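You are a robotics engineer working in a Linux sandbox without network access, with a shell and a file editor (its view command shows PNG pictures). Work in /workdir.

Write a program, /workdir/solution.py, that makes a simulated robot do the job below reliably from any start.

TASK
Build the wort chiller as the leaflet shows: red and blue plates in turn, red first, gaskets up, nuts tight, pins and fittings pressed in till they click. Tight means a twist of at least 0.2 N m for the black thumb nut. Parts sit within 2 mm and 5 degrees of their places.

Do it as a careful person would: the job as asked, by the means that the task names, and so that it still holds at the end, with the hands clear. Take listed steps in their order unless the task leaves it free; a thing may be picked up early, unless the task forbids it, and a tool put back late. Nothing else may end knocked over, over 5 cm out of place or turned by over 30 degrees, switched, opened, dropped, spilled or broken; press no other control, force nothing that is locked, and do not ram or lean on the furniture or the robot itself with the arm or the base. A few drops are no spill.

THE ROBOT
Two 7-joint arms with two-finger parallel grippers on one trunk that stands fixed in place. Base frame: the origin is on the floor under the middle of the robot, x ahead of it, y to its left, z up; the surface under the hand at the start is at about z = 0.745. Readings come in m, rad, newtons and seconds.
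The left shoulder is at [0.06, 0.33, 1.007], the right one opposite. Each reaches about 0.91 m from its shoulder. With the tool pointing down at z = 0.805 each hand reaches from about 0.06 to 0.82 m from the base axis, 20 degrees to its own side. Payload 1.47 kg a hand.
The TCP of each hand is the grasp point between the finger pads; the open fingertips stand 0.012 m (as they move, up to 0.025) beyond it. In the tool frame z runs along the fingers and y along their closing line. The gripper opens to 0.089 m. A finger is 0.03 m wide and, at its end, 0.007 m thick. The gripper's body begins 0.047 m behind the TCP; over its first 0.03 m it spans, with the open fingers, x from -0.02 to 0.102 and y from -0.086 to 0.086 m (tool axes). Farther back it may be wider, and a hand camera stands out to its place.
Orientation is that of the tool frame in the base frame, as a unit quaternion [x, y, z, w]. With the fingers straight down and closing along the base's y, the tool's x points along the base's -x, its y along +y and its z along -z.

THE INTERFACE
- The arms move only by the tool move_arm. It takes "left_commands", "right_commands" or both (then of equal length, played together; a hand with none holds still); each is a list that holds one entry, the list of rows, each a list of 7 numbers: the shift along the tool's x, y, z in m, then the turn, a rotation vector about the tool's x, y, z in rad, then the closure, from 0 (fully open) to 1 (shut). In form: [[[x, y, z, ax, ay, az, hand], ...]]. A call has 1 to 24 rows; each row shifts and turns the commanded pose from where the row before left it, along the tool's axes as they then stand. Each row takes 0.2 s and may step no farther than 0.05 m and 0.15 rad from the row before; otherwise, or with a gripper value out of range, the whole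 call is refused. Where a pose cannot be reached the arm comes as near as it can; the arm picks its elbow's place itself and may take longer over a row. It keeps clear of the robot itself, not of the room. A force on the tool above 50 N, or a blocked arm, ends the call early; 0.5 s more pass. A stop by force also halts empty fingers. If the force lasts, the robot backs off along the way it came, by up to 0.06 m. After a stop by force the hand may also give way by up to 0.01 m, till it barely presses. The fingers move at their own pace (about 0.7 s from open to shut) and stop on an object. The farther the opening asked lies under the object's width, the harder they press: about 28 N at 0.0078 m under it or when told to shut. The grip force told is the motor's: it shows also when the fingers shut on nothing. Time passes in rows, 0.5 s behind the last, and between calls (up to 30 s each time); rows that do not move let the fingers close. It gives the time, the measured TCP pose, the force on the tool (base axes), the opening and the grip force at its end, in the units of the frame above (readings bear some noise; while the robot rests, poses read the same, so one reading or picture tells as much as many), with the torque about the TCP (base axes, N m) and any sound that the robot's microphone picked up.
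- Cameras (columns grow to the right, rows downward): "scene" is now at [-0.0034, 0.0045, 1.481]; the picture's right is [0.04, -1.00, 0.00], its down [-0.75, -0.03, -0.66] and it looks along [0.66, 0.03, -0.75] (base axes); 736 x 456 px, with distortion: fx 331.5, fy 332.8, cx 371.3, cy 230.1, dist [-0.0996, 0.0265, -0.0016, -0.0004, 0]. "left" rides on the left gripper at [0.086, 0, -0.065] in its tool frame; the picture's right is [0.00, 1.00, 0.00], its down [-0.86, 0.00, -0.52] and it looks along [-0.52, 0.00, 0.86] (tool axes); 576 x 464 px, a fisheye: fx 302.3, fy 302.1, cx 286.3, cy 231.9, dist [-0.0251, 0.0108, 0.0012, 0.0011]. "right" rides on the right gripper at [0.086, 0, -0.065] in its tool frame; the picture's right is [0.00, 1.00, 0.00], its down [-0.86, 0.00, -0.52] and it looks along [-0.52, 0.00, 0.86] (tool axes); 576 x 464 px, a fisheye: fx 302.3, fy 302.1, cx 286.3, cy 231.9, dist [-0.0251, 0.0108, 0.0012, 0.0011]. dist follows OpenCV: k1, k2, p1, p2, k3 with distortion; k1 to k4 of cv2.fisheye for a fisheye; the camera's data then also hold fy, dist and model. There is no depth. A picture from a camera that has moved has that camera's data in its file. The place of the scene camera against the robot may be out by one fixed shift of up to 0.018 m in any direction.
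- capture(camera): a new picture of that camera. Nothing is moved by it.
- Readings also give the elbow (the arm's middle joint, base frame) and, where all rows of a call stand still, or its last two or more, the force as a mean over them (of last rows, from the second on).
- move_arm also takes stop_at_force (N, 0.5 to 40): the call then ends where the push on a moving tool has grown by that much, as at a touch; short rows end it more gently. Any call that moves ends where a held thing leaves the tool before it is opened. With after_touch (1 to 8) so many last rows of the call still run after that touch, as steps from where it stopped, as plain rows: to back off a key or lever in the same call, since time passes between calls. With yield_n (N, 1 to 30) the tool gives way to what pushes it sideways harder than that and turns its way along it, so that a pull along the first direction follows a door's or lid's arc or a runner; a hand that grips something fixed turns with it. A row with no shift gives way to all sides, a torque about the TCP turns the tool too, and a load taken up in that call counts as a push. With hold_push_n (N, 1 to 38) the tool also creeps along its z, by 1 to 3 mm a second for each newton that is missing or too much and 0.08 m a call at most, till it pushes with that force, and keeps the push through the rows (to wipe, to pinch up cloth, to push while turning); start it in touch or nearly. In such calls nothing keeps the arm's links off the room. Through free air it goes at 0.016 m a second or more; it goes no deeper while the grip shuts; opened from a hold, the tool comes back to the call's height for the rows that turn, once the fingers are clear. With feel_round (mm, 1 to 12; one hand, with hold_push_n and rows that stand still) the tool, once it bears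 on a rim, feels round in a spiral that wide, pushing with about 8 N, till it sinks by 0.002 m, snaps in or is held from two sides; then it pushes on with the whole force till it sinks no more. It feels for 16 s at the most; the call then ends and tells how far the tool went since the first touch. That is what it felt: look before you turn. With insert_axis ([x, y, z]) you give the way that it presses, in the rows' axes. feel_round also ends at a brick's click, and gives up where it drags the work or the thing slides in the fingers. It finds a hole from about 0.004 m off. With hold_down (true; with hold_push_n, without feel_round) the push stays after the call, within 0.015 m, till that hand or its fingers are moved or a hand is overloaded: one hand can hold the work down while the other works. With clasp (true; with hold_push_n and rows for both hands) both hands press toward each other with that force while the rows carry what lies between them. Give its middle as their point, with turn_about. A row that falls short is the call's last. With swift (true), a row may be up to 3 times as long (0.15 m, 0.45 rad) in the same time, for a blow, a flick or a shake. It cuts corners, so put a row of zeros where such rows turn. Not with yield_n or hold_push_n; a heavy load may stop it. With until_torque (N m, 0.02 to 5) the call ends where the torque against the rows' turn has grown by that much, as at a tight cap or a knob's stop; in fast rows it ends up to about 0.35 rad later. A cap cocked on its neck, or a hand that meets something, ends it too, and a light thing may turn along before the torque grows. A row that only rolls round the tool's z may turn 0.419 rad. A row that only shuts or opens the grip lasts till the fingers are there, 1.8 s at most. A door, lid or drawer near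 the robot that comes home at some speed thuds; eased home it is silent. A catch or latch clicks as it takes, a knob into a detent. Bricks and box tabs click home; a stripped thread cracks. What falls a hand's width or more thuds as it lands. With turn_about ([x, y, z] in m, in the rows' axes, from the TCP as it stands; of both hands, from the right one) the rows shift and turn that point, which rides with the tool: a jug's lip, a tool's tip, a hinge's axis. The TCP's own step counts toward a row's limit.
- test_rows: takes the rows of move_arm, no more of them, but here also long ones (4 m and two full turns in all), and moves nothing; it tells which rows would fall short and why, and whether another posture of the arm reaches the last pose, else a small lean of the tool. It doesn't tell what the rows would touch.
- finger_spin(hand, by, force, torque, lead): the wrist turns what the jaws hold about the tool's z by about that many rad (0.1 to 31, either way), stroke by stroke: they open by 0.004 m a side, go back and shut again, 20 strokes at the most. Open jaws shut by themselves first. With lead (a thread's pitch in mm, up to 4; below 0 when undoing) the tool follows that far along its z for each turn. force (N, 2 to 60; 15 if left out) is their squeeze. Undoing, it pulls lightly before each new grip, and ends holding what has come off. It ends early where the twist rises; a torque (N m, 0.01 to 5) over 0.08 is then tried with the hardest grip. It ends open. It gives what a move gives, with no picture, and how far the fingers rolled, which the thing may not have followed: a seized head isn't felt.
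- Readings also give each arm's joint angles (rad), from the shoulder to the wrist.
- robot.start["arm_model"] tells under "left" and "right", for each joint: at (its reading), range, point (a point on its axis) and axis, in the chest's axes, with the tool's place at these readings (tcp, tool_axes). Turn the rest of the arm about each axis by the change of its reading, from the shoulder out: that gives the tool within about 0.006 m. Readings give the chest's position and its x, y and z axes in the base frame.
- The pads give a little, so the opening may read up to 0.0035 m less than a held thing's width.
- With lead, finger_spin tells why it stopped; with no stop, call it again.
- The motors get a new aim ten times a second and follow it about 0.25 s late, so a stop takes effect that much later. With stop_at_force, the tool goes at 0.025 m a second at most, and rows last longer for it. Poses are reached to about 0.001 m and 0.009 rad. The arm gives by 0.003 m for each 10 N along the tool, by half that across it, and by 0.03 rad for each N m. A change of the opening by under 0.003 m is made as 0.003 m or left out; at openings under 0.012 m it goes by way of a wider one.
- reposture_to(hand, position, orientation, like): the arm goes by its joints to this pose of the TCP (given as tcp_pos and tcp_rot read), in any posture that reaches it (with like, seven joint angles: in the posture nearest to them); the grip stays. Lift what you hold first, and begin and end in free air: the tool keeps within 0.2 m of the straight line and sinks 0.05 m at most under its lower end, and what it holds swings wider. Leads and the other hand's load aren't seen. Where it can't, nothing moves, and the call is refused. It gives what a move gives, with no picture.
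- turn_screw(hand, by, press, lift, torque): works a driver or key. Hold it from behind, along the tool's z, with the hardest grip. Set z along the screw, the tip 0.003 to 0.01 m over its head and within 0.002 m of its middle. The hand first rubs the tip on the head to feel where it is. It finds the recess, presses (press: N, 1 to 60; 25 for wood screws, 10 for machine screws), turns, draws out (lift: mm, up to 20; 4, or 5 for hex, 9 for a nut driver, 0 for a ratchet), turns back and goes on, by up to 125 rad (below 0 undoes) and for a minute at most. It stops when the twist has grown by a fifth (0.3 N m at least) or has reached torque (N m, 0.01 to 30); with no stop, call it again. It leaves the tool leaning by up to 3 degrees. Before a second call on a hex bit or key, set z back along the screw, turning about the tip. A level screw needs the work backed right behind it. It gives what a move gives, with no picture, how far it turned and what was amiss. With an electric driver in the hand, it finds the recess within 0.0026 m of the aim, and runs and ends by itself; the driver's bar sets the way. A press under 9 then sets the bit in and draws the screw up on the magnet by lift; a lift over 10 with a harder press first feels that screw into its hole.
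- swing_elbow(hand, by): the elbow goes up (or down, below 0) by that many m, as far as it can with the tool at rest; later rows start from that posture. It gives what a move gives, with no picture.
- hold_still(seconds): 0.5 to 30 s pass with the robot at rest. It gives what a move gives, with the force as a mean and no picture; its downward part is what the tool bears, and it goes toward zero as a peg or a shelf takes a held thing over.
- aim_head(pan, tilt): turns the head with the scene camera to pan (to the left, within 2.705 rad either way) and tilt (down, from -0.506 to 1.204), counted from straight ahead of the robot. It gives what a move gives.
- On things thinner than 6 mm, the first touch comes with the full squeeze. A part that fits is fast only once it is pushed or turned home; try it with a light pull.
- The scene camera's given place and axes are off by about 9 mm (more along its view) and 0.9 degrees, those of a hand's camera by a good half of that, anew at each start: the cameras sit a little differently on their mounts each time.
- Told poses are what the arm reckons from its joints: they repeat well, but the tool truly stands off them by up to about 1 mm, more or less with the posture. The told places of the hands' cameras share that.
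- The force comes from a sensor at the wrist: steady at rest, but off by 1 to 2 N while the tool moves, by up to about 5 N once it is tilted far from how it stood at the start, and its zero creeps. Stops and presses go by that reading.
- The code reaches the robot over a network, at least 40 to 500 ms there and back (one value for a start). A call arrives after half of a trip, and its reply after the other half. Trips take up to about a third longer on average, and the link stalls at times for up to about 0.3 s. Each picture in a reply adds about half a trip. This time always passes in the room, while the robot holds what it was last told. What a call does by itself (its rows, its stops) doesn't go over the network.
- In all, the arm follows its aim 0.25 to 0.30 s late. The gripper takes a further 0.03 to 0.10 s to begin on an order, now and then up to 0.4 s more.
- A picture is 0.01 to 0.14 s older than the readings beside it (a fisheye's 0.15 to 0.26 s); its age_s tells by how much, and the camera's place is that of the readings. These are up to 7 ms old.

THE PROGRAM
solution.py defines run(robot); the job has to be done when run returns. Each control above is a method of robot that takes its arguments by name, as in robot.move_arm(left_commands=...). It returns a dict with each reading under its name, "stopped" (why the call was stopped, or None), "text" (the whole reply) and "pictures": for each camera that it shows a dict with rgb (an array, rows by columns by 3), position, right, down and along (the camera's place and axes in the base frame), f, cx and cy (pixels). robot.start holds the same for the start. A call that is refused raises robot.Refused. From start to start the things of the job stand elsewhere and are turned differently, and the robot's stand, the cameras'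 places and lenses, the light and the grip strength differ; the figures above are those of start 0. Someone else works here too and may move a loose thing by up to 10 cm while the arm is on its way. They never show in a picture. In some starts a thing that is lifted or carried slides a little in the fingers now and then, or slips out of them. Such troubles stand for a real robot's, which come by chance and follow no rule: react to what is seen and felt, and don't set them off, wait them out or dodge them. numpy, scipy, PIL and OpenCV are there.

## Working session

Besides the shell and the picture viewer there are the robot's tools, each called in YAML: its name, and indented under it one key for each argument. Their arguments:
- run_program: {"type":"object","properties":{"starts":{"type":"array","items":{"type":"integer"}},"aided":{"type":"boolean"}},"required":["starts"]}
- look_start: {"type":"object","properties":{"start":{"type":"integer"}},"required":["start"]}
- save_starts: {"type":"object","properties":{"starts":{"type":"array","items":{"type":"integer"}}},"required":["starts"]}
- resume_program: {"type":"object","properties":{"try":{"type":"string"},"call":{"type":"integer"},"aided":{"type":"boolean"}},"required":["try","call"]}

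Start 0 reads:
time_s: 0.0
left_tcp_pos: [0.3653, 0.3891, 1.0986]
left_tcp_rot: [-0.001, 1.0, 0.0, 0.0]
left_contact_force: [0.0, 0.0, 0.0]
left_moment: [0.0, 0.0, 0.0]
left_finger_gap: 0.0889
left_grasp_force: 0.0
left_joint angles: [-1.045, -0.709, 0.557, 2.155, 0.351, 1.613, 2.555]
left_elbow: [0.005, 0.181, 1.259]
right_tcp_pos: [0.564, -0.0443, 1.0221]
right_tcp_rot: [0.0, 1.0, 0.0, -0.001]
right_contact_force: [0.0, 0.0, 0.0]
right_moment: [0.0, 0.0, 0.0]
right_finger_gap: 0.0889
right_grasp_force: 0.0
right_joint angles: [0.093, 0.407, 0.55, 1.412, -0.211, 1.384, -2.496]
right_elbow: [0.214, -0.2879, 1.2581]
chest position: [-0.0001, 0.0001, 1.0069]
chest axes: [[1.0, 0.0, 0.0], [0.0, 1.0, 0.0], [0.0, 0.0, 1.0]]
head pan, tilt: [0.045, 0.848]
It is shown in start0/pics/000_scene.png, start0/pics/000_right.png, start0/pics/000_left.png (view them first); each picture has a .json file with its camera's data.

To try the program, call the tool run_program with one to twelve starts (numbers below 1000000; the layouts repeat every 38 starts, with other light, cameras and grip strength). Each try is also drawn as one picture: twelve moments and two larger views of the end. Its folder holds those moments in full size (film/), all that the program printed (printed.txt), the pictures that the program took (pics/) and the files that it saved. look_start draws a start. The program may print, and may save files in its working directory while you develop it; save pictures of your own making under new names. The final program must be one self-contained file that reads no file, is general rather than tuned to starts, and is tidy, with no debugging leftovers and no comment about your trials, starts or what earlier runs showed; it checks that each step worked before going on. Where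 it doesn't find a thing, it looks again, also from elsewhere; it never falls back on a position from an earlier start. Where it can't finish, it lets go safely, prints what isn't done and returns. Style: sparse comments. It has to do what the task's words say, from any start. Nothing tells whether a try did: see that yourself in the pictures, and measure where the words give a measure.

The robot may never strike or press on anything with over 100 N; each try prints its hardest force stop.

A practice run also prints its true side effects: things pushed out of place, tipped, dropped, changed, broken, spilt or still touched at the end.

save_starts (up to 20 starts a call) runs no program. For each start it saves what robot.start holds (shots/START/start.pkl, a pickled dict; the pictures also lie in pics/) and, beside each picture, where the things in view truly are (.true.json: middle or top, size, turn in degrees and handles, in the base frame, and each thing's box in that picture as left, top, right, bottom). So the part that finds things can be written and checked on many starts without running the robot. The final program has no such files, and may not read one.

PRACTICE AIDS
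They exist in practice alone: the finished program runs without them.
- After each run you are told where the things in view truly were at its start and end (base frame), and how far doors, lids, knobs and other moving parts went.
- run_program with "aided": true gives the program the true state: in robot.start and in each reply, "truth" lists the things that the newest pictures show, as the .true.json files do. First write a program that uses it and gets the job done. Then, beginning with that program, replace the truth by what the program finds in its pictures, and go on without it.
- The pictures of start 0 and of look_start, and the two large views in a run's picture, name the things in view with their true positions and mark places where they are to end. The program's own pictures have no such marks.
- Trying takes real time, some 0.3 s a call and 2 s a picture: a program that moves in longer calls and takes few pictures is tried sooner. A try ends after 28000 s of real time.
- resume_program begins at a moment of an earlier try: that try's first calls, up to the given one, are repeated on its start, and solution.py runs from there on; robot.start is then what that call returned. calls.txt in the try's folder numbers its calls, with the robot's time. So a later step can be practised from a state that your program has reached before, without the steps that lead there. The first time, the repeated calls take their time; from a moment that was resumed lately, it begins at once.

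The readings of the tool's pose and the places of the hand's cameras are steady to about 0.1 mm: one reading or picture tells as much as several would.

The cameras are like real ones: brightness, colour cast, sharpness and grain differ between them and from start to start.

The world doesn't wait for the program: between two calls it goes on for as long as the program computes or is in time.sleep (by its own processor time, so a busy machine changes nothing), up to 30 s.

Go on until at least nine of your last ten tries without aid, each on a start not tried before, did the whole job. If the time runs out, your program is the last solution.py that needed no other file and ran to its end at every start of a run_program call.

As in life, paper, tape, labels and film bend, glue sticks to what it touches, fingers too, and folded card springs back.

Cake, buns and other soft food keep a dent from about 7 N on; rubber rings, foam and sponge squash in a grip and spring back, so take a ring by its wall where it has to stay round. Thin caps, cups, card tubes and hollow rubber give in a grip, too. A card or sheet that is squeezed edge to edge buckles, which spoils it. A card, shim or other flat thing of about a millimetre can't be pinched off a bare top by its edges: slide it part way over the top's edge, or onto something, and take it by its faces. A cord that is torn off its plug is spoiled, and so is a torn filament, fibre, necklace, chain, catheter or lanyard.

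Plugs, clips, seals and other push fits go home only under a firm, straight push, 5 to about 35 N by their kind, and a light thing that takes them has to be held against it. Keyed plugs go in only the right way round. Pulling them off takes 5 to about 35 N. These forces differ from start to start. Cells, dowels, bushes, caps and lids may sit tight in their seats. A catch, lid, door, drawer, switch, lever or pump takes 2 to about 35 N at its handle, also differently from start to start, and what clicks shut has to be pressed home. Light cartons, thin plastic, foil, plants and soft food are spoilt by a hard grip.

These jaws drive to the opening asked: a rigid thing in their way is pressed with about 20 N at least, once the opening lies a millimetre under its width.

```bash
cd /workdir; ls -laR . | head -50; cat start0/pics/*.json; nproc; free -g; python3 -c "import cv2, scipy, numpy; print(cv2.__version__, scipy.__version__, numpy.__version__)"; pip list 2>/dev/null
```

```text
.:
total 16
drwxr-xr-x  4 agent agent 4096 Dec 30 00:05 .
drwxr-xr-x 22 root  root  4096 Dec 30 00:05 ..
drwxr-xr-x  2 agent agent 4096 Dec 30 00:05 pics
drwxr-xr-x  3 agent agent 4096 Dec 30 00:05 start0

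./pics:
total 8
drwxr-xr-x 2 agent agent 4096 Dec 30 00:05 .
drwxr-xr-x 4 agent agent 4096 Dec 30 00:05 ..

./start0:
total 12
drwxr-xr-x 3 agent agent 4096 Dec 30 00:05 .
drwxr-xr-x 4 agent agent 4096 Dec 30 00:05 ..
drwxr-xr-x 2 agent agent 4096 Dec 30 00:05 pics

./start0/pics:
total 1208
drwxr-xr-x 2 agent agent   4096 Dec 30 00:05 .
drwxr-xr-x 3 agent agent   4096 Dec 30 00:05 ..
-rw-r--r-- 1 agent agent    272 Jan  1  1970 000_left.json
-rw-r--r-- 1 agent agent 350052 Jan  1  1970 000_left.png
-rw-r--r-- 1 agent agent    272 Jan  1  1970 000_right.json
-rw-r--r-- 1 agent agent 386601 Jan  1  1970 000_right.png
-rw-r--r-- 1 agent agent    277 Jan  1  1970 000_scene.json
-rw-r--r-- 1 agent agent 472483 Jan  1  1970 000_scene.png
{"position": [0.2798, 0.3894, 1.1624], "right": [-0.0023, 1.0, -0.0005], "down": [0.8571, 0.0022, 0.5151], "along": [0.5151, 0.0007, -0.8571], "f": 302.3, "cx": 286.3, "cy": 231.9, "fy": 302.1, "dist": [-0.0251, 0.0108, 0.0012, 0.0011], "model": "fisheye", "age_s": 0.249}{"position": [0.4777, -0.0448, 1.087], "right": [-0.0005, 1.0, -0.0001], "down": [0.8575, 0.0005, 0.5144], "along": [0.5144, 0.0002, -0.8575], "f": 302.3, "cx": 286.3, "cy": 231.9, "fy": 302.1, "dist": [-0.0251, 0.0108, 0.0012, 0.0011], "model": "fisheye", "age_s": 0.175}{"position": [-0.0034, 0.0045, 1.481], "right": [0.0448, -0.999, 0.0], "down": [-0.7489, -0.0336, -0.6619], "along": [0.6612, 0.0296, -0.7496], "f": 331.5, "cx": 371.3, "cy": 230.1, "fy": 332.8, "dist": [-0.0996, 0.0265, -0.0016, -0.0004, 0], "model": "radial", "age_s": 0.053}2
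               total        used        free      shared  buff/cache   available
Mem:               3           0           3           0           0           3
Swap:              0           0           0
4.12.0 1.16.1 2.3.5
```

View /workdir/start0/pics/000_scene.png

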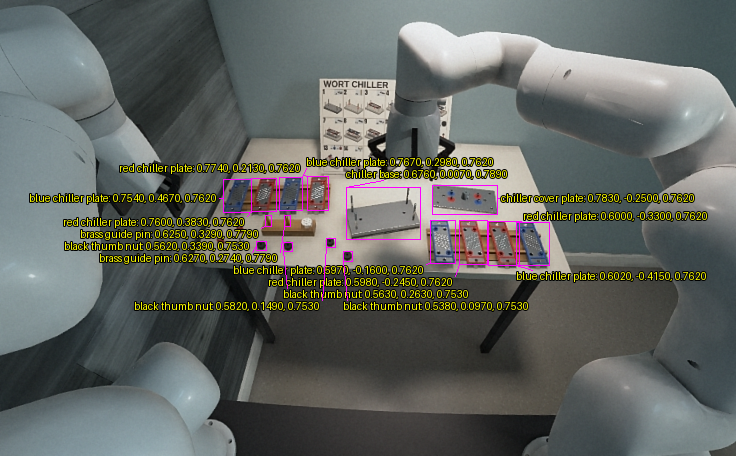

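View /workdir/start0/pics/000_right.png

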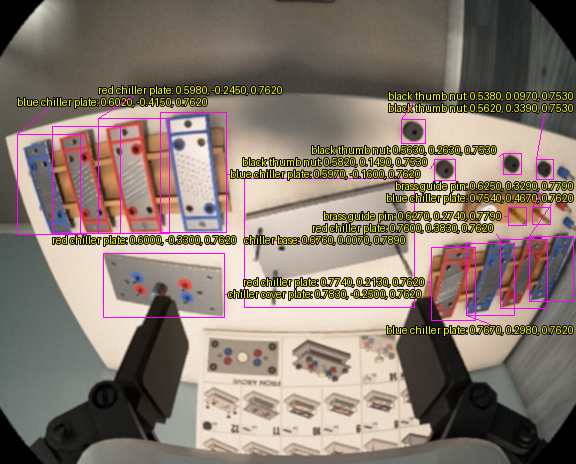

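View /workdir/start0/pics/000_left.png

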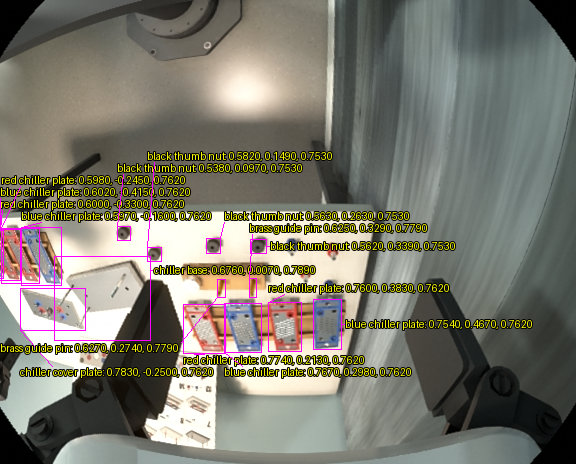

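save_starts:
  starts: [0,1,2,3,4,5,6,7,8,9,10,11,12,13,14,15,16,17,18,19]

```text
shots/0: start.pkl, pics/000_scene.true.json, pics/000_right.true.json, pics/000_left.true.json
shots/1: start.pkl, pics/000_scene.true.json, pics/000_right.true.json, pics/000_left.true.json
shots/2: start.pkl, pics/000_scene.true.json, pics/000_right.true.json, pics/000_left.true.json
shots/3: start.pkl, pics/000_scene.true.json, pics/000_right.true.json, pics/000_left.true.json
shots/4: start.pkl, pics/000_scene.true.json, pics/000_right.true.json, pics/000_left.true.json
shots/5: start.pkl, pics/000_scene.true.json, pics/000_right.true.json, pics/000_left.true.json
shots/6: start.pkl, pics/000_scene.true.json, pics/000_right.true.json, pics/000_left.true.json
shots/7: start.pkl, pics/000_scene.true.json, pics/000_right.true.json, pics/000_left.true.json
shots/8: start.pkl, pics/000_scene.true.json, pics/000_right.true.json, pics/000_left.true.json
shots/9: start.pkl, pics/000_scene.true.json, pics/000_right.true.json, pics/000_left.true.json
shots/10: start.pkl, pics/000_scene.true.json, pics/000_right.true.json, pics/000_left.true.json
shots/11: start.pkl, pics/000_scene.true.json, pics/000_right.true.json, pics/000_left.true.json
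shots/12: start.pkl, pics/000_scene.true.json, pics/000_right.true.json, pics/000_left.true.json
shots/13: start.pkl, pics/000_scene.true.json, pics/000_right.true.json, pics/000_left.true.json
shots/14: start.pkl, pics/000_scene.true.json, pics/000_right.true.json, pics/000_left.true.json
shots/15: start.pkl, pics/000_scene.true.json, pics/000_right.true.json, pics/000_left.true.json
shots/16: start.pkl, pics/000_scene.true.json, pics/000_right.true.json, pics/000_left.true.json
shots/17: start.pkl, pics/000_scene.true.json, pics/000_right.true.json, pics/000_left.true.json
shots/18: start.pkl, pics/000_scene.true.json, pics/000_right.true.json, pics/000_left.true.json
shots/19: start.pkl, pics/000_scene.true.json, pics/000_right.true.json, pics/000_left.true.json
```

```bash
cd /workdir; ls -R shots/0; cat shots/0/pics/000_scene.true.json; echo; python3 -c "
import pickle
d=pickle.load(open('shots/0/start.pkl','rb'))
for k,v in d.items():
    if k=='pictures':
        for c,p in v.items():
            print(c,{a:(b if a!='rgb' else b.shape) for a,b in p.items()})
    else: print(k,repr(v))
"
```

```text
shots/0:
pics
start.pkl

shots/0/pics:
000_left.json
000_left.png
000_left.true.json
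000_right.json
000_right.png
000_right.true.json
000_scene.json
000_scene.png
000_scene.true.json
{"time_s": 0.0, "things": [{"name": "chiller base", "centre": [0.676, 0.007, 0.789], "size": [0.2, 0.1, 0.089], "yaw": -75.0, "tilt": 0, "foot_top_z": [0.745, 0.834], "box": [346, 187, 420, 239]}, {"name": "red chiller plate", "centre": [0.774, 0.213, 0.762], "size": [0.15, 0.052, 0.004], "yaw": 5.0, "tilt": 0, "foot_top_z": [0.76, 0.764], "box": [307, 176, 328, 210]}, {"name": "blue chiller plate", "centre": [0.597, -0.16, 0.762], "size": [0.15, 0.052, 0.004], "yaw": 1.0, "tilt": 0, "foot_top_z": [0.76, 0.764], "box": [430, 220, 455, 263]}, {"name": "red chiller plate", "centre": [0.76, 0.383, 0.762], "size": [0.15, 0.052, 0.004], "yaw": 5.0, "tilt": 0, "foot_top_z": [0.76, 0.764], "box": [251, 178, 276, 211]}, {"name": "blue chiller plate", "centre": [0.767, 0.298, 0.762], "size": [0.15, 0.052, 0.004], "yaw": 5.0, "tilt": 0, "foot_top_z": [0.76, 0.764], "box": [279, 177, 302, 210]}, {"name": "red chiller plate", "centre": [0.6, -0.33, 0.762], "size": [0.15, 0.052, 0.004], "yaw": 1.0, "tilt": 0, "foot_top_z": [0.76, 0.764], "box": [488, 221, 519, 265]}, {"name": "blue chiller plate", "centre": [0.602, -0.415, 0.762], "size": [0.15, 0.052, 0.004], "yaw": 1.0, "tilt": 0, "foot_top_z": [0.76, 0.764], "box": [516, 222, 549, 265]}, {"name": "red chiller plate", "centre": [0.598, -0.245, 0.762], "size": [0.15, 0.052, 0.004], "yaw": 1.0, "tilt": 0, "foot_top_z": [0.76, 0.764], "box": [459, 220, 487, 264]}, {"name": "blue chiller plate", "centre": [0.754, 0.467, 0.762], "size": [0.15, 0.052, 0.004], "yaw": 5.0, "tilt": 0, "foot_top_z": [0.76, 0.764], "box": [223, 179, 251, 212]}, {"name": "chiller cover plate", "centre": [0.783, -0.25, 0.762], "size": [0.2, 0.1, 0.034], "yaw": -96.0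, "tilt": 0, "foot_top_z": [0.745, 0.779], "box": [432, 185, 497, 214]}, {"name": "brass guide pin", "centre": [0.625, 0.329, 0.779], "size": [0.008, 0.008, 0.056], "yaw": -88.0, "tilt": 0, "foot_top_z": [0.751, 0.807], "box": [265, 215, 271, 226]}, {"name": "brass guide pin", "centre": [0.627, 0.274, 0.779], "size": [0.008, 0.008, 0.056], "yaw": -88.0, "tilt": 0, "foot_top_z": [0.751, 0.807], "box": [284, 215, 290, 226]}, {"name": "black thumb nut", "centre": [0.562, 0.339, 0.753], "size": [0.024, 0.024, 0.016], "yaw": -92.0, "tilt": 0, "foot_top_z": [0.745, 0.761], "box": [256, 241, 266, 250]}, {"name": "black thumb nut", "centre": [0.563, 0.263, 0.753], "size": [0.024, 0.024, 0.016], "yaw": -113.0, "tilt": 0, "foot_top_z": [0.745, 0.761], "box": [283, 242, 292, 251]}, {"name": "black thumb nut", "centre": [0.538, 0.097, 0.753], "size": [0.024, 0.024, 0.016], "yaw": -91.0, "tilt": 0, "foot_top_z": [0.745, 0.761], "box": [343, 251, 352, 261]}, {"name": "black thumb nut", "centre": [0.582, 0.149, 0.753], "size": [0.024, 0.024, 0.016], "yaw": -84.0, "tilt": 0, "foot_top_z": [0.745, 0.761], "box": [326, 238, 335, 247]}]}
stopped None
text 'time_s: 0.0\nleft_tcp_pos: [0.3653, 0.3891, 1.0986]\nleft_tcp_rot: [-0.001, 1.0, 0.0, 0.0]\nleft_contact_force: [0.0, 0.0, 0.0]\nleft_moment: [0.0, 0.0, 0.0]\nleft_finger_gap: 0.0889\nleft_grasp_force: 0.0\nleft_joint angles: [-1.045, -0.709, 0.557, 2.155, 0.351, 1.613, 2.555]\nleft_elbow: [0.005, 0.181, 1.259]\nright_tcp_pos: [0.564, -0.0443, 1.0221]\nright_tcp_rot: [0.0, 1.0, 0.0, -0.001]\nright_contact_force: [0.0, 0.0, 0.0]\nright_moment: [0.0, 0.0, 0.0]\nright_finger_gap: 0.0889\nright_grasp_force: 0.0\nright_joint angles: [0.093, 0.407, 0.55, 1.412, -0.211, 1.384, -2.496]\nright_elbow: [0.214, -0.2879, 1.2581]\nchest position: [-0.0001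, 0.0001, 1.0069]\nchest axes: [[1.0, 0.0, 0.0], [0.0, 1.0, 0.0], [0.0, 0.0, 1.0]]\nhead pan, tilt: [0.045, 0.848]'
time_s 0.0
left_tcp_pos [0.3653, 0.3891, 1.0986]
left_tcp_rot [-0.001, 1.0, 0.0, 0.0]
left_contact_force [0.0, 0.0, 0.0]
left_moment [0.0, 0.0, 0.0]
left_finger_gap 0.0889
left_grasp_force 0.0
left_joint angles [-1.045, -0.709, 0.557, 2.155, 0.351, 1.613, 2.555]
left_elbow [0.005, 0.181, 1.259]
right_tcp_pos [0.564, -0.0443, 1.0221]
right_tcp_rot [0.0, 1.0, 0.0, -0.001]
right_contact_force [0.0, 0.0, 0.0]
right_moment [0.0, 0.0, 0.0]
right_finger_gap 0.0889
right_grasp_force 0.0
right_joint angles [0.093, 0.407, 0.55, 1.412, -0.211, 1.384, -2.496]
right_elbow [0.214, -0.2879, 1.2581]
chest position [-0.0001, 0.0001, 1.0069]
chest axes [[1.0, 0.0, 0.0], [0.0, 1.0, 0.0], [0.0, 0.0, 1.0]]
head pan, tilt [0.045, 0.848]
scene {'position': array([-0.0034,  0.0045,  1.481 ]), 'right': array([ 0.0448, -0.999 ,  0.    ]), 'down': array([-0.7489, -0.0336, -0.6619]), 'along': array([ 0.6612,  0.0296, -0.7496]), 'f': 331.5, 'cx': 371.3, 'cy': 230.1, 'fy': 332.8, 'dist': array([-0.0996,  0.0265, -0.0016, -0.0004,  0.    ]), 'model': 'radial', 'age_s': 0.053, 'rgb': (456, 736, 3)}
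right {'position': array([ 0.4777, -0.0448,  1.087 ]), 'right': array([-5.e-04,  1.e+00, -1.e-04]), 'down': array([8.575e-01, 5.000e-04, 5.144e-01]), 'along': array([ 5.144e-01,  2.000e-04, -8.575e-01]), 'f': 302.3, 'cx': 286.3, 'cy': 231.9, 'fy': 302.1, 'dist': array([-0.0251,  0.0108,  0.0012,  0.0011]), 'model': 'fisheye', 'age_s': 0.175, 'rgb': (464, 576, 3)}
left {'position': array([0.2798, 0.3894, 1.1624]), 'right': array([-2.3e-03,  1.0e+00, -5.0e-04]), 'down': array([0.8571, 0.0022, 0.5151]), 'along': array([ 5.151e-01,  7.000e-04, -8.571e-01]), 'f': 302.3, 'cx': 286.3, 'cy': 231.9, 'fy': 302.1, 'dist': array([-0.0251,  0.0108,  0.0012,  0.0011]), 'model': 'fisheye', 'age_s': 0.249, 'rgb': (464, 576, 3)}
arm_model {'left': {'at': [-1.04563, -0.70791, 0.55676, 2.15531, 0.35081, 1.61268, 2.55429], 'range': [[-3.05433, 3.05433], [-2.02458, 2.05949], [-3.05433, 3.05433], [-0.05236, 3.15905], [-3.05433, 3.05433], [-1.65806, 3.10669], [-3.05433, 3.05433]], 'point': [[0.06, 0.33, 0.0], [0.06, 0.33, 0.0], [-0.0355, 0.1651, 0.2226], [0.0055, 0.1805, 0.2516], [0.3023, 0.3467, 0.3384], [0.3023, 0.3467, 0.3384], [0.3655, 0.389, 0.2414]], 'axis': [[0.0, 0.0, -1.0], [-0.8653, 0.5013, 0.0], [0.326, 0.5627, -0.7597], [-0.5333, 0.773, 0.3436], [-0.8309, -0.5549, -0.0413], [-0.5554, 0.8316, 0.0003], [0.0006, 0.0, 1.0]], 'slides': [False, False, False, False, False, False, False], 'tcp': [0.3654, 0.389, 0.0916], 'tool_axes': [[-1.0, -0.0016, 0.0006], [-0.0016, 1.0, 0.0], [-0.0006, 0.0, -1.0]]}, 'right': {'at': [0.0925, 0.40631, 0.55013, 1.41127, -0.21084, 1.3837, -2.49617], 'range': [[-3.05433, 3.05433], [-2.02458, 2.05949], [-3.05433, 3.05433], [-0.05236, 3.15905], [-3.05433, 3.05433], [-1.65806, 3.10669], [-3.05433, 3.05433]], 'point': [[0.06, -0.33, 0.0], [0.06, -0.33, 0.0], [0.1753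, -0.3193, 0.2691], [0.2137, -0.2882, 0.2515], [0.5036, -0.0902, 0.2619], [0.5036, -0.0902, 0.2619], [0.5642, -0.0445, 0.1649]], 'axis': [[0.0, 0.0, 1.0], [-0.0924, 0.9957, 0.0], [0.3936, 0.0365, 0.9186], [-0.5569, 0.8045, 0.2066], [0.7847, 0.5911, -0.1867], [-0.6015, 0.7989, 0.001], [-0.0012, 0.0004, -1.0]], 'slides': [False, False, False, False, False, False, False], 'tcp': [0.564, -0.0444, 0.0151], 'tool_axes': [[-1.0, 0.0, 0.0012], [0.0, 1.0, 0.0004], [-0.0012, 0.0004, -1.0]]}}
```

save_starts:
  starts: [20,21,22,23,24,25,26,27,28,29,30,31,32,33,34,35,36,37]

```text
shots/20: start.pkl, pics/000_scene.true.json, pics/000_right.true.json, pics/000_left.true.json
shots/21: start.pkl, pics/000_scene.true.json, pics/000_right.true.json, pics/000_left.true.json
shots/22: start.pkl, pics/000_scene.true.json, pics/000_right.true.json, pics/000_left.true.json
shots/23: start.pkl, pics/000_scene.true.json, pics/000_right.true.json, pics/000_left.true.json
shots/24: start.pkl, pics/000_scene.true.json, pics/000_right.true.json, pics/000_left.true.json
shots/25: start.pkl, pics/000_scene.true.json, pics/000_right.true.json, pics/000_left.true.json
shots/26: start.pkl, pics/000_scene.true.json, pics/000_right.true.json, pics/000_left.true.json
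shots/27: start.pkl, pics/000_scene.true.json, pics/000_right.true.json, pics/000_left.true.json
shots/28: start.pkl, pics/000_scene.true.json, pics/000_right.true.json, pics/000_left.true.json
shots/29: start.pkl, pics/000_scene.true.json, pics/000_right.true.json, pics/000_left.true.json
shots/30: start.pkl, pics/000_scene.true.json, pics/000_right.true.json, pics/000_left.true.json
shots/31: start.pkl, pics/000_scene.true.json, pics/000_right.true.json, pics/000_left.true.json
shots/32: start.pkl, pics/000_scene.true.json, pics/000_right.true.json, pics/000_left.true.json
shots/33: start.pkl, pics/000_scene.true.json, pics/000_right.true.json, pics/000_left.true.json
shots/34: start.pkl, pics/000_scene.true.json, pics/000_right.true.json, pics/000_left.true.json
shots/35: start.pkl, pics/000_scene.true.json, pics/000_right.true.json, pics/000_left.true.json
shots/36: start.pkl, pics/000_scene.true.json, pics/000_right.true.json, pics/000_left.true.json
shots/37: start.pkl, pics/000_scene.true.json, pics/000_right.true.json, pics/000_left.true.json
```

```bash
cd /workdir; python3 -c "
import json,pickle
for s in range(38):
    d={}
    for c in ['scene','left','right']:
        for t in json.load(open(f'shots/{s}/pics/000_{c}.true.json'))['things']:
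            d[(t['name'],tuple(t['centre']))]=t
    st=pickle.load(open(f'shots/{s}/start.pkl','rb'))
    print('---',s, st['left_tcp_pos'],st['right_tcp_pos'],st['chest position'],st['head pan, tilt'])
    for n in sorted(set(k[0] for k in d)):
        print('  ',n,[(k[1],d[k]['yaw']) for k in d if k[0]==n])
" > layouts.txt; head -90 layouts.txt
```

```text
--- 0 [0.3653, 0.3891, 1.0986] [0.564, -0.0443, 1.0221] [-0.0001, 0.0001, 1.0069] [0.045, 0.848]
   black thumb nut [((0.562, 0.339, 0.753), -92.0), ((0.563, 0.263, 0.753), -113.0), ((0.538, 0.097, 0.753), -91.0), ((0.582, 0.149, 0.753), -84.0)]
   blue chiller plate [((0.597, -0.16, 0.762), 1.0), ((0.767, 0.298, 0.762), 5.0), ((0.602, -0.415, 0.762), 1.0), ((0.754, 0.467, 0.762), 5.0)]
   brass guide pin [((0.625, 0.329, 0.779), -88.0), ((0.627, 0.274, 0.779), -88.0)]
   chiller base [((0.676, 0.007, 0.789), -75.0)]
   chiller cover plate [((0.783, -0.25, 0.762), -96.0)]
   red chiller plate [((0.774, 0.213, 0.762), 5.0), ((0.76, 0.383, 0.762), 5.0), ((0.6, -0.33, 0.762), 1.0), ((0.598, -0.245, 0.762), 1.0)]
--- 1 [0.4283, 0.319, 1.0678] [0.4606, -0.0449, 1.0016] [-0.0, -0.0, 1.0071] [0.014, 0.822]
   black thumb nut [((0.66, 0.341, 0.753), -108.0), ((0.548, 0.295, 0.753), -71.0), ((0.572, 0.242, 0.753), -110.0), ((0.554, 0.176, 0.753), -120.0)]
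   blue chiller plate [((0.609, -0.187, 0.762), -2.0), ((0.772, 0.267, 0.762), -5.0), ((0.599, -0.442, 0.762), -2.0), ((0.785, 0.437, 0.762), -5.0)]
   brass guide pin [((0.645, 0.262, 0.779), -88.0), ((0.647, 0.207, 0.779), -88.0)]
   chiller base [((0.653, -0.009, 0.789), -90.0)]
   chiller cover plate [((0.778, -0.254, 0.762), -85.0)]
   red chiller plate [((0.765, 0.183, 0.762), -5.0), ((0.779, 0.352, 0.762), -5.0), ((0.602, -0.357, 0.762), -2.0), ((0.606, -0.272, 0.762), -2.0)]
--- 2 [0.3988, 0.3553, 1.077] [0.3883, -0.0502, 1.0617] [-0.0, 0.0, 1.007] [0.009, 0.85]
   black thumb nut [((0.587, 0.321, 0.753), -78.0), ((0.583, 0.271, 0.753), -96.0), ((0.578, 0.217, 0.753), -77.0), ((0.55, 0.127, 0.753), -118.0)]
   blue chiller plate [((0.633, -0.186, 0.762), -1.0), ((0.766, 0.275, 0.762), -2.0), ((0.628, -0.441, 0.762), -1.0), ((0.772, 0.445, 0.762), -2.0)]
   brass guide pin [((0.641, 0.337, 0.779), -91.0), ((0.641, 0.282, 0.779), -91.0)]
   chiller base [((0.65, -0.004, 0.789), -86.0)]
   chiller cover plate [((0.79, -0.221, 0.762), -91.0)]
   red chiller plate [((0.762, 0.19, 0.762), -2.0), ((0.769, 0.36, 0.762), -2.0), ((0.63, -0.356, 0.762), -1.0), ((0.632, -0.271, 0.762), -1.0)]
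--- 3 [0.4037, 0.3497, 1.0738] [0.4626, 0.0147, 1.039] [0.0, -0.0002, 1.007] [-0.099, 0.853]
   black thumb nut [((0.56, 0.348, 0.753), -87.0), ((0.547, 0.262, 0.753), -73.0), ((0.567, 0.219, 0.753), -90.0), ((0.54, 0.157, 0.753), -89.0)]
   blue chiller plate [((0.627, -0.186, 0.762), 0.0), ((0.77, 0.286, 0.762), -7.0), ((0.628, -0.441, 0.762), 0.0), ((0.791, 0.455, 0.762), -7.0)]
   brass guide pin [((0.635, 0.295, 0.779), -98.0), ((0.628, 0.241, 0.779), -98.0)]
   chiller base [((0.665, 0.005, 0.789), -122.0)]
   chiller cover plate [((0.781, -0.253, 0.762), -91.0)]
   red chiller plate [((0.76, 0.202, 0.762), -7.0), ((0.78, 0.371, 0.762), -7.0), ((0.628, -0.356, 0.762), 0.0), ((0.628, -0.271, 0.762), 0.0)]
--- 4 [0.3504, 0.3961, 1.0985] [0.5002, 0.023, 1.0188] [-0.0001, 0.0, 1.0069] [0.037, 0.838]
   black thumb nut [((0.546, 0.339, 0.753), -103.0), ((0.547, 0.274, 0.753), -99.0), ((0.555, 0.214, 0.753), -83.0), ((0.547, 0.109, 0.753), -95.0)]
   blue chiller plate [((0.62, -0.177, 0.762), -2.0), ((0.767, 0.301, 0.762), -4.0), ((0.612, -0.431, 0.762), -2.0), ((0.778, 0.47, 0.762), -4.0)]
   brass guide pin [((0.63, 0.301, 0.779), -95.0), ((0.626, 0.246, 0.779), -95.0)]
   chiller base [((0.659, -0.006, 0.789), -85.0)]
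   chiller cover plate [((0.786, -0.245, 0.762), -93.0)]
   red chiller plate [((0.761, 0.216, 0.762), -4.0), ((0.772, 0.386, 0.762), -4.0), ((0.614, -0.346, 0.762), -2.0), ((0.617, -0.261, 0.762), -2.0)]
--- 5 [0.3499, 0.4031, 1.0985] [0.5163, 0.0243, 1.0] [0.0, -0.0001, 1.0071] [-0.014, 0.864]
   black thumb nut [((0.537, 0.352, 0.753), -84.0), ((0.554, 0.264, 0.753), -91.0), ((0.538, 0.214, 0.753), -80.0), ((0.561, 0.161, 0.753), -100.0)]
   blue chiller plate [((0.585, -0.189, 0.762), 9.0), ((0.766, 0.296, 0.762), 7.0), ((0.627, -0.441, 0.762), 9.0), ((0.746, 0.465, 0.762), 7.0)]
   brass guide pin [((0.622, 0.337, 0.779), -90.0), ((0.623, 0.282, 0.779), -90.0)]
   chiller base [((0.599, 0.018, 0.789), -95.0)]
   chiller cover plate [((0.797, -0.226, 0.762), -93.0)]
   red chiller plate [((0.776, 0.212, 0.762), 7.0), ((0.756, 0.38, 0.762), 7.0), ((0.613, -0.357, 0.762), 9.0), ((0.599, -0.273, 0.762), 9.0)]
--- 6 [0.3695, 0.388, 1.0986] [0.4583, -0.0664, 1.0012] [0.0, 0.0001, 1.007] [-0.009, 0.845]
   black thumb nut [((0.567, 0.347, 0.753), -72.0), ((0.636, 0.335, 0.753), -61.0), ((0.56, 0.23, 0.753), -79.0), ((0.564, 0.152, 0.753), -75.0)]
   blue chiller plate [((0.594, -0.179, 0.762), 6.0), ((0.758, 0.282, 0.762), 6.0), ((0.62, -0.432, 0.762), 6.0), ((0.74, 0.451, 0.762), 6.0)]
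   brass guide pin [((0.637, 0.264, 0.779), -98.0), ((0.63, 0.21, 0.779), -98.0)]
   chiller base [((0.637, 0.004, 0.789), -114.0)]
   chiller cover plate [((0.773, -0.266, 0.762), -99.0)]
   red chiller plate [((0.767, 0.197, 0.762), 6.0), ((0.749, 0.366, 0.762), 6.0), ((0.611, -0.348, 0.762), 6.0), ((0.603, -0.263, 0.762), 6.0)]
--- 7 [0.3598, 0.3996, 1.0981] [0.5027, -0.0231, 1.0198] [-0.0001, 0.0, 1.0071] [0.012, 0.845]
   black thumb nut [((0.544, 0.34, 0.753), -79.0), ((0.553, 0.278, 0.753), -89.0), ((0.558, 0.214, 0.753), -79.0), ((0.54, 0.088, 0.753), -100.0)]
   blue chiller plate [((0.599, -0.146, 0.762), 10.0), ((0.785, 0.259, 0.762), 3.0), ((0.642, -0.398, 0.762), 10.0), ((0.776, 0.429, 0.762), 3.0)]
   brass guide pin [((0.636, 0.319, 0.779), -87.0), ((0.639, 0.264, 0.779), -87.0)]
   chiller base [((0.63, 0.02, 0.789), -91.0)]
   chiller cover plate [((0.808, -0.245, 0.762), -87.0)]
   red chiller plate [((0.79, 0.174, 0.762), 3.0), ((0.78, 0.344, 0.762), 3.0), ((0.628, -0.314, 0.762), 10.0), ((0.613, -0.23, 0.762), 10.0)]
--- 8 [0.3559, 0.4048, 1.0988] [0.3885, -0.0485, 1.0863] [-0.0001, -0.0001, 1.0071] [-0.059, 0.871]
   black thumb nut [((0.546, 0.347, 0.753), -102.0), ((0.559, 0.302, 0.753), -92.0), ((0.549, 0.254, 0.753), -98.0), ((0.56, 0.151, 0.753), -113.0)]
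   blue chiller plate [((0.592, -0.195, 0.762), 4.0), ((0.757, 0.29, 0.762), 4.0), ((0.608, -0.449, 0.762), 4.0), ((0.746, 0.46, 0.762), 4.0)]
   brass guide pin [((0.618, 0.288, 0.779), -85.0), ((0.622, 0.233, 0.779), -85.0)]
   chiller base [((0.658, 0.02, 0.789), -98.0)]
   chiller cover plate [((0.773, -0.267, 0.762), -79.0)]
   red chiller plate [((0.763, 0.206, 0.762), 4.0), ((0.752, 0.375, 0.762), 4.0), ((0.603, -0.364, 0.762), 4.0), ((0.598, -0.28, 0.762), 4.0)]
--- 9 [0.4189, 0.3312, 1.061] [0.4615, -0.0386, 1.0363] [0.0001, 0.0, 1.007] [0.007, 0.82]
   black thumb nut [((0.56, 0.341, 0.753), -95.0), ((0.546, 0.26, 0.753), -89.0), ((0.64, 0.163, 0.753), -90.0), ((0.55, 0.079, 0.753), -120.0)]
   blue chiller plate [((0.623, -0.195, 0.762), -4.0), ((0.765, 0.255, 0.762), 1.0), ((0.604, -0.449, 0.762), -4.0), ((0.763, 0.425, 0.762), 1.0)]
   brass guide pin [((0.621, 0.331, 0.779), -83.0), ((0.628, 0.276, 0.779), -83.0)]
   chiller base [((0.661, 0.012, 0.789), -86.0)]
   chiller cover plate [((0.79, -0.261, 0.762), -97.0)]
   red chiller plate [((0.766, 0.17, 0.762), 1.0), ((0.764, 0.34, 0.762), 1.0), ((0.61, -0.364, 0.762), -4.0), ((0.617, -0.279, 0.762), -4.0)]
--- 10 [0.3656, 0.3885, 1.0865] [0.4906, 0.0031, 1.0408] [0.0003, -0.0, 1.0068] [-0.009, 0.833]
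   black thumb nut [((0.545, 0.329, 0.753), -99.0), ((0.598, 0.33, 0.753), -94.0), ((0.547, 0.205, 0.753), -82.0), ((0.55, 0.158, 0.753), -81.0)]
   blue chiller plate [((0.63, -0.181, 0.762), -3.0), ((0.773, 0.291, 0.762), -7.0), ((0.616, -0.436, 0.762), -3.0), ((0.793, 0.459, 0.762), -7.0)]
   brass guide pin [((0.618, 0.265, 0.779), -86.0), ((0.621, 0.21, 0.779), -86.0)]
   chiller base [((0.658, 0.006, 0.789), -117.0)]
   chiller cover plate [((0.788, -0.263, 0.762), -92.0)]
   red chiller plate [((0.763, 0.206, 0.762), -7.0), ((0.783, 0.375, 0.762), -7.0), ((0.621, -0.351, 0.762), -3.0), ((0.626, -0.266, 0.762), -3.0)]
--- 11 [0.39, -0.0367, 1.0987] [0.4666, -0.4166, 1.054] [0.0002, -0.0002, 1.0069] [-0.538, 0.707]
   black thumb nut [((0.62, -0.153, 0.753), -151.0), ((0.666, -0.208, 0.753), -126.0), ((0.551, -0.229, 0.753), -141.0), ((0.507, -0.262, 0.753), -103.0)]
   blue chiller plate [((0.336, -0.569, 0.762), -50.0), ((0.735, -0.335, 0.762), -45.0), ((0.141, -0.733, 0.762), -50.0), ((0.856, -0.215, 0.762), -45.0)]
   brass guide pin [((0.639, -0.257, 0.779), -143.0), ((0.595, -0.291, 0.779), -143.0)]
   chiller base [((0.488, -0.484, 0.789), -98.0)]
   chiller cover plate [((0.366, -0.748, 0.762), -138.0)]
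   red chiller plate [((0.674, -0.394, 0.762), -45.0), ((0.795, -0.275, 0.762), -45.0), ((0.206, -0.678, 0.762), -50.0), ((0.271, -0.624, 0.762), -50.0)]
--- 12 [0.4077, 0.4247, 1.0983] [0.5579, -0.0266, 0.9935] [0.0, 0.0002, 1.007] [0.045, 0.845]
   black thumb nut [((0.552, 0.322, 0.753), -82.0), ((0.543, 0.27, 0.753), -106.0), ((0.582, 0.207, 0.753), -91.0), ((0.576, 0.154, 0.753), -99.0)]
   blue chiller plate [((0.625, -0.176, 0.762), -1.0), ((0.768, 0.208, 0.762), 1.0), ((0.62, -0.431, 0.762), -1.0), ((0.766, 0.378, 0.762), 1.0)]
   brass guide pin [((0.648, 0.296, 0.779), -90.0), ((0.648, 0.241, 0.779), -90.0)]
   chiller base [((0.61, 0.017, 0.789), -81.0)]
   chiller cover plate [((0.786, -0.28, 0.762), -94.0)]
```

```bash
cd /workdir; python3 -c "
import pickle,cv2,numpy as np
ims=[]
for s in range(12):
    st=pickle.load(open(f'shots/{s}/start.pkl','rb'))
    im=st['pictures']['scene']['rgb'][50:330,150:620]
    ims.append(im)
M=np.vstack([np.hstack(ims[i:i+3]) for i in range(0,12,3)])
cv2.imwrite('pics/m.png',M[...,::-1])
"
```

```text
(no output)
```

View /workdir/pics/m.png

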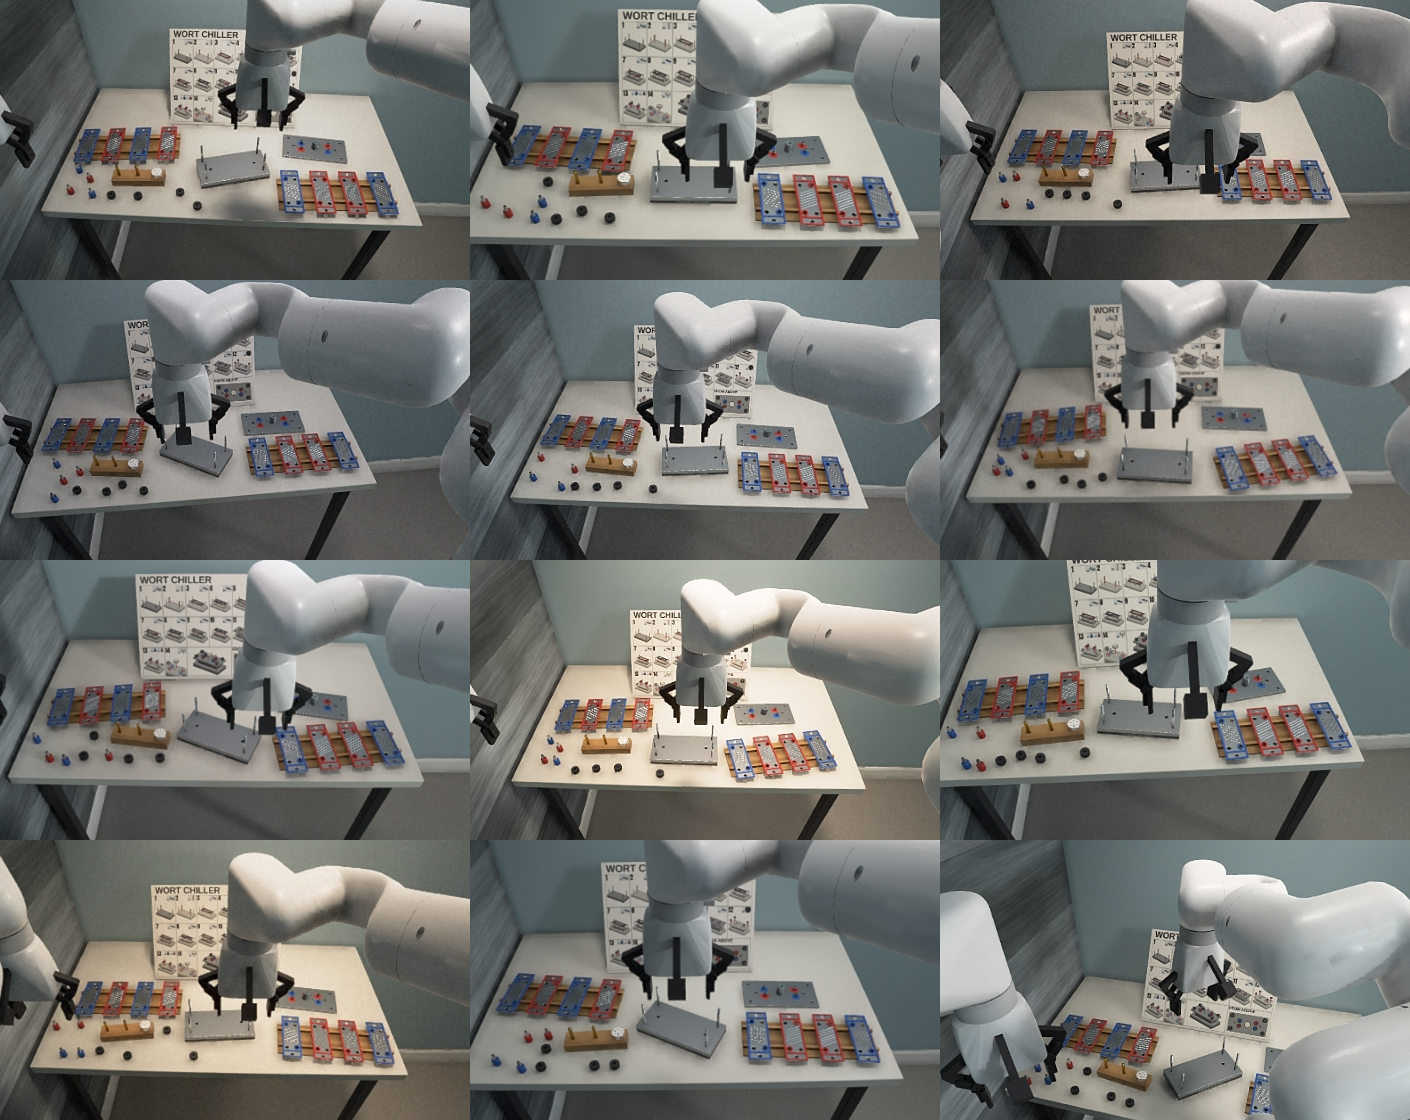

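```bash
cd /workdir; grep -E "^---|base|cover" layouts.txt | paste - - - | sed 's/chiller//g; s/  */ /g'; cut -d'[' -f1 layouts.txt | grep -v -- --- | sort | uniq -c; python3 -c "
import pickle,cv2,numpy as np
ims=[]
for s in range(12,38):
    st=pickle.load(open(f'shots/{s}/start.pkl','rb'))
    im=st['pictures']['scene']['rgb'][50:330,150:620].copy()
    cv2.putText(im,str(s),(5,20),0,0.7,(255,255,0),2)
    ims.append(im)
ims+= [ims[0]*0]*2
M=np.vstack([np.hstack(ims[i:i+4]) for i in range(0,28,4)])
cv2.imwrite('pics/m.png',M[...,::-1])
"
```

```text
--- 0 [0.3653, 0.3891, 1.0986] [0.564, -0.0443, 1.0221] [-0.0001, 0.0001, 1.0069] [0.045, 0.848]	 base [((0.676, 0.007, 0.789), -75.0)]	 cover plate [((0.783, -0.25, 0.762), -96.0)]
--- 1 [0.4283, 0.319, 1.0678] [0.4606, -0.0449, 1.0016] [-0.0, -0.0, 1.0071] [0.014, 0.822]	 base [((0.653, -0.009, 0.789), -90.0)]	 cover plate [((0.778, -0.254, 0.762), -85.0)]
--- 2 [0.3988, 0.3553, 1.077] [0.3883, -0.0502, 1.0617] [-0.0, 0.0, 1.007] [0.009, 0.85]	 base [((0.65, -0.004, 0.789), -86.0)]	 cover plate [((0.79, -0.221, 0.762), -91.0)]
--- 3 [0.4037, 0.3497, 1.0738] [0.4626, 0.0147, 1.039] [0.0, -0.0002, 1.007] [-0.099, 0.853]	 base [((0.665, 0.005, 0.789), -122.0)]	 cover plate [((0.781, -0.253, 0.762), -91.0)]
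--- 4 [0.3504, 0.3961, 1.0985] [0.5002, 0.023, 1.0188] [-0.0001, 0.0, 1.0069] [0.037, 0.838]	 base [((0.659, -0.006, 0.789), -85.0)]	 cover plate [((0.786, -0.245, 0.762), -93.0)]
--- 5 [0.3499, 0.4031, 1.0985] [0.5163, 0.0243, 1.0] [0.0, -0.0001, 1.0071] [-0.014, 0.864]	 base [((0.599, 0.018, 0.789), -95.0)]	 cover plate [((0.797, -0.226, 0.762), -93.0)]
--- 6 [0.3695, 0.388, 1.0986] [0.4583, -0.0664, 1.0012] [0.0, 0.0001, 1.007] [-0.009, 0.845]	 base [((0.637, 0.004, 0.789), -114.0)]	 cover plate [((0.773, -0.266, 0.762), -99.0)]
--- 7 [0.3598, 0.3996, 1.0981] [0.5027, -0.0231, 1.0198] [-0.0001, 0.0, 1.0071] [0.012, 0.845]	 base [((0.63, 0.02, 0.789), -91.0)]	 cover plate [((0.808, -0.245, 0.762), -87.0)]
--- 8 [0.3559, 0.4048, 1.0988] [0.3885, -0.0485, 1.0863] [-0.0001, -0.0001, 1.0071] [-0.059, 0.871]	 base [((0.658, 0.02, 0.789), -98.0)]	 cover plate [((0.773, -0.267, 0.762), -79.0)]
--- 9 [0.4189, 0.3312, 1.061] [0.4615, -0.0386, 1.0363] [0.0001, 0.0, 1.007] [0.007, 0.82]	 base [((0.661, 0.012, 0.789), -86.0)]	 cover plate [((0.79, -0.261, 0.762), -97.0)]
--- 10 [0.3656, 0.3885, 1.0865] [0.4906, 0.0031, 1.0408] [0.0003, -0.0, 1.0068] [-0.009, 0.833]	 base [((0.658, 0.006, 0.789), -117.0)]	 cover plate [((0.788, -0.263, 0.762), -92.0)]
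--- 11 [0.39, -0.0367, 1.0987] [0.4666, -0.4166, 1.054] [0.0002, -0.0002, 1.0069] [-0.538, 0.707]	 base [((0.488, -0.484, 0.789), -98.0)]	 cover plate [((0.366, -0.748, 0.762), -138.0)]
--- 12 [0.4077, 0.4247, 1.0983] [0.5579, -0.0266, 0.9935] [0.0, 0.0002, 1.007] [0.045, 0.845]	 base [((0.61, 0.017, 0.789), -81.0)]	 cover plate [((0.786, -0.28, 0.762), -94.0)]
--- 13 [0.4, 0.3534, 1.0801] [0.3908, -0.0262, 1.058] [0.0, 0.0001, 1.0071] [-0.003, 0.841]	 base [((0.61, 0.003, 0.789), -102.0)]	 cover plate [((0.8, -0.196, 0.762), -86.0)]
--- 14 [0.495, 0.4398, 1.0247] [0.4629, 0.0065, 1.0758] [-0.0001, -0.0001, 1.007] [-0.003, 0.84]	 base [((0.672, 0.006, 0.789), -84.0)]	 cover plate [((0.797, -0.228, 0.762), -96.0)]
--- 15 [0.4354, 0.3551, 1.0147] [0.5542, -0.0477, 1.0433] [0.0, 0.0001, 1.0068] [-0.021, 0.829]	 base [((0.639, 0.013, 0.789), -59.0)]	 cover plate [((0.777, -0.233, 0.762), -81.0)]
--- 16 [0.4254, 0.4208, 1.0138] [0.4627, 0.0139, 1.0726] [0.0, 0.0, 1.0069] [-0.014, 0.84]	 base [((0.629, 0.003, 0.789), -108.0)]	 cover plate [((0.796, -0.248, 0.762), -98.0)]
--- 17 [0.4734, 0.4056, 1.0235] [0.5089, -0.0162, 1.0675] [0.0, -0.0002, 1.007] [0.021, 0.819]	 base [((0.597, 0.021, 0.789), -93.0)]	 cover plate [((0.803, -0.259, 0.762), -81.0)]
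--- 18 [0.3576, 0.387, 1.0897] [0.4627, 0.0016, 1.026] [-0.0001, 0.0, 1.0071] [-0.019, 0.833]	 base [((0.663, 0.0, 0.789), -53.0)]	 cover plate [((0.793, -0.277, 0.762), -93.0)]
--- 19 [0.493, 0.4094, 1.0115] [0.4623, 0.0187, 1.0715] [0.0, -0.0001, 1.0068] [0.086, 0.838]	 base [((0.634, 0.009, 0.789), -101.0)]	 cover plate [((0.794, -0.22, 0.762), -94.0)]
--- 20 [0.4742, 0.4386, 1.0687] [0.3893, -0.0406, 1.0896] [-0.0001, 0.0002, 1.0069] [-0.012, 0.841]	 base [((0.596, 0.023, 0.789), -91.0)]	 cover plate [((0.795, -0.242, 0.762), -103.0)]
--- 21 [0.3763, 0.3786, 1.0679] [0.4625, -0.0012, 1.0186] [0.0, 0.0, 1.0068] [-0.047, 0.84]	 base [((0.613, 0.0, 0.789), -88.0)]	 cover plate [((0.81, -0.134, 0.762), -94.0)]
--- 22 [0.3879, 0.3019, 1.0751] [0.3871, -0.0584, 1.0884] [-0.0002, 0.0, 1.0069] [0.077, 0.817]	 base [((0.615, 0.009, 0.789), -96.0)]	 cover plate [((0.801, -0.246, 0.762), -85.0)]
--- 23 [0.449, 0.3827, 1.013] [0.4626, -0.001, 1.0736] [0.0001, -0.0, 1.007] [-0.021, 0.833]	 base [((0.651, 0.007, 0.789), -81.0)]	 cover plate [((0.788, -0.228, 0.762), -75.0)]
--- 24 [0.4752, 0.408, 1.0644] [0.4991, -0.0164, 1.0318] [0.0001, -0.0001, 1.0071] [0.031, 0.827]	 base [((0.597, 0.026, 0.789), -88.0)]	 cover plate [((0.771, -0.229, 0.762), -90.0)]
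--- 25 [0.481, 0.3751, 1.0115] [0.4571, -0.0735, 1.0023] [-0.0002, 0.0, 1.0069] [-0.07, 0.836]	 base [((0.673, 0.007, 0.789), -85.0)]	 cover plate [((0.776, -0.292, 0.762), -90.0)]
--- 26 [0.3568, 0.3971, 1.0985] [0.5091, -0.0318, 1.04] [-0.0002, -0.0001, 1.0069] [0.04, 0.859]	 base [((0.645, 0.007, 0.789), -97.0)]	 cover plate [((0.766, -0.266, 0.762), -82.0)]
--- 27 [0.4376, 0.431, 1.0763] [0.4599, -0.0516, 1.0212] [-0.0, 0.0001, 1.0069] [0.051, 0.819]	 base [((0.659, 0.018, 0.789), -83.0)]	 cover plate [((0.793, -0.263, 0.762), -95.0)]
--- 28 [0.4504, 0.4491, 1.0982] [0.4625, 0.0166, 1.0015] [-0.0002, 0.0001, 1.007] [-0.012, 0.845]	 base [((0.617, 0.008, 0.789), -79.0)]	 cover plate [((0.791, -0.281, 0.762), -87.0)]
--- 29 [0.4371, 0.3544, 0.9922] [0.3907, -0.0319, 1.0815] [-0.0, 0.0001, 1.007] [0.003, 0.838]	 base [((0.591, 0.002, 0.789), -89.0)]	 cover plate [((0.78, -0.199, 0.762), -112.0)]
--- 30 [0.3509, 0.4024, 1.0984] [0.461, -0.0382, 1.0292] [0.0, 0.0001, 1.0071] [0.033, 0.853]	 base [((0.678, 0.006, 0.789), -83.0)]	 cover plate [((0.774, -0.239, 0.762), -106.0)]
--- 31 [0.4488, 0.4133, 1.0067] [0.3907, -0.0251, 1.0893] [0.0001, -0.0001, 1.007] [-0.01, 0.843]	 base [((0.619, 0.014, 0.789), -120.0)]	 cover plate [((0.8, -0.229, 0.762), -91.0)]
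--- 32 [0.356, 0.3979, 1.0993] [0.4623, 0.0165, 1.0027] [-0.0001, -0.0002, 1.0071] [0.093, 0.864]	 base [((0.592, 0.016, 0.789), -93.0)]	 cover plate [((0.796, -0.183, 0.762), -82.0)]
--- 33 [0.4102, 0.342, 1.052] [0.5327, -0.0739, 1.0273] [0.0, 0.0002, 1.0068] [-0.003, 0.81]	 base [((0.69, 0.009, 0.789), -111.0)]	 cover plate [((0.794, -0.249, 0.762), -82.0)]
--- 34 [0.4435, 0.401, 0.9998] [0.5348, 0.0037, 1.0267] [-0.0001, 0.0001, 1.0068] [-0.014, 0.836]	 base [((0.683, 0.012, 0.789), -95.0)]	 cover plate [((0.793, -0.269, 0.762), -86.0)]
--- 35 [0.3614, 0.3935, 1.0986] [0.4623, 0.021, 1.0953] [-0.0001, -0.0001, 1.0072] [-0.012, 0.86]	 base [((0.609, 0.004, 0.789), -82.0)]	 cover plate [((0.8, -0.205, 0.762), -84.0)]
--- 36 [0.4047, 0.348, 1.0811] [0.4624, -0.0137, 1.073] [-0.0001, 0.0001, 1.007] [0.045, 0.826]	 base [((0.666, 0.013, 0.789), -63.0)]	 cover plate [((0.792, -0.285, 0.762), -102.0)]
--- 37 [0.38, 0.3529, 1.0952] [0.3891, -0.0435, 1.0492] [0.0, -0.0001, 1.007] [0.005, 0.838]	 base [((0.664, 0.022, 0.789), -94.0)]	 cover plate [((0.796, -0.245, 0.762), -97.0)]
     38    black thumb nut 
     38    blue chiller plate 
     38    brass guide pin 
     38    chiller base 
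     38    chiller cover plate 
     38    red chiller plate 
```

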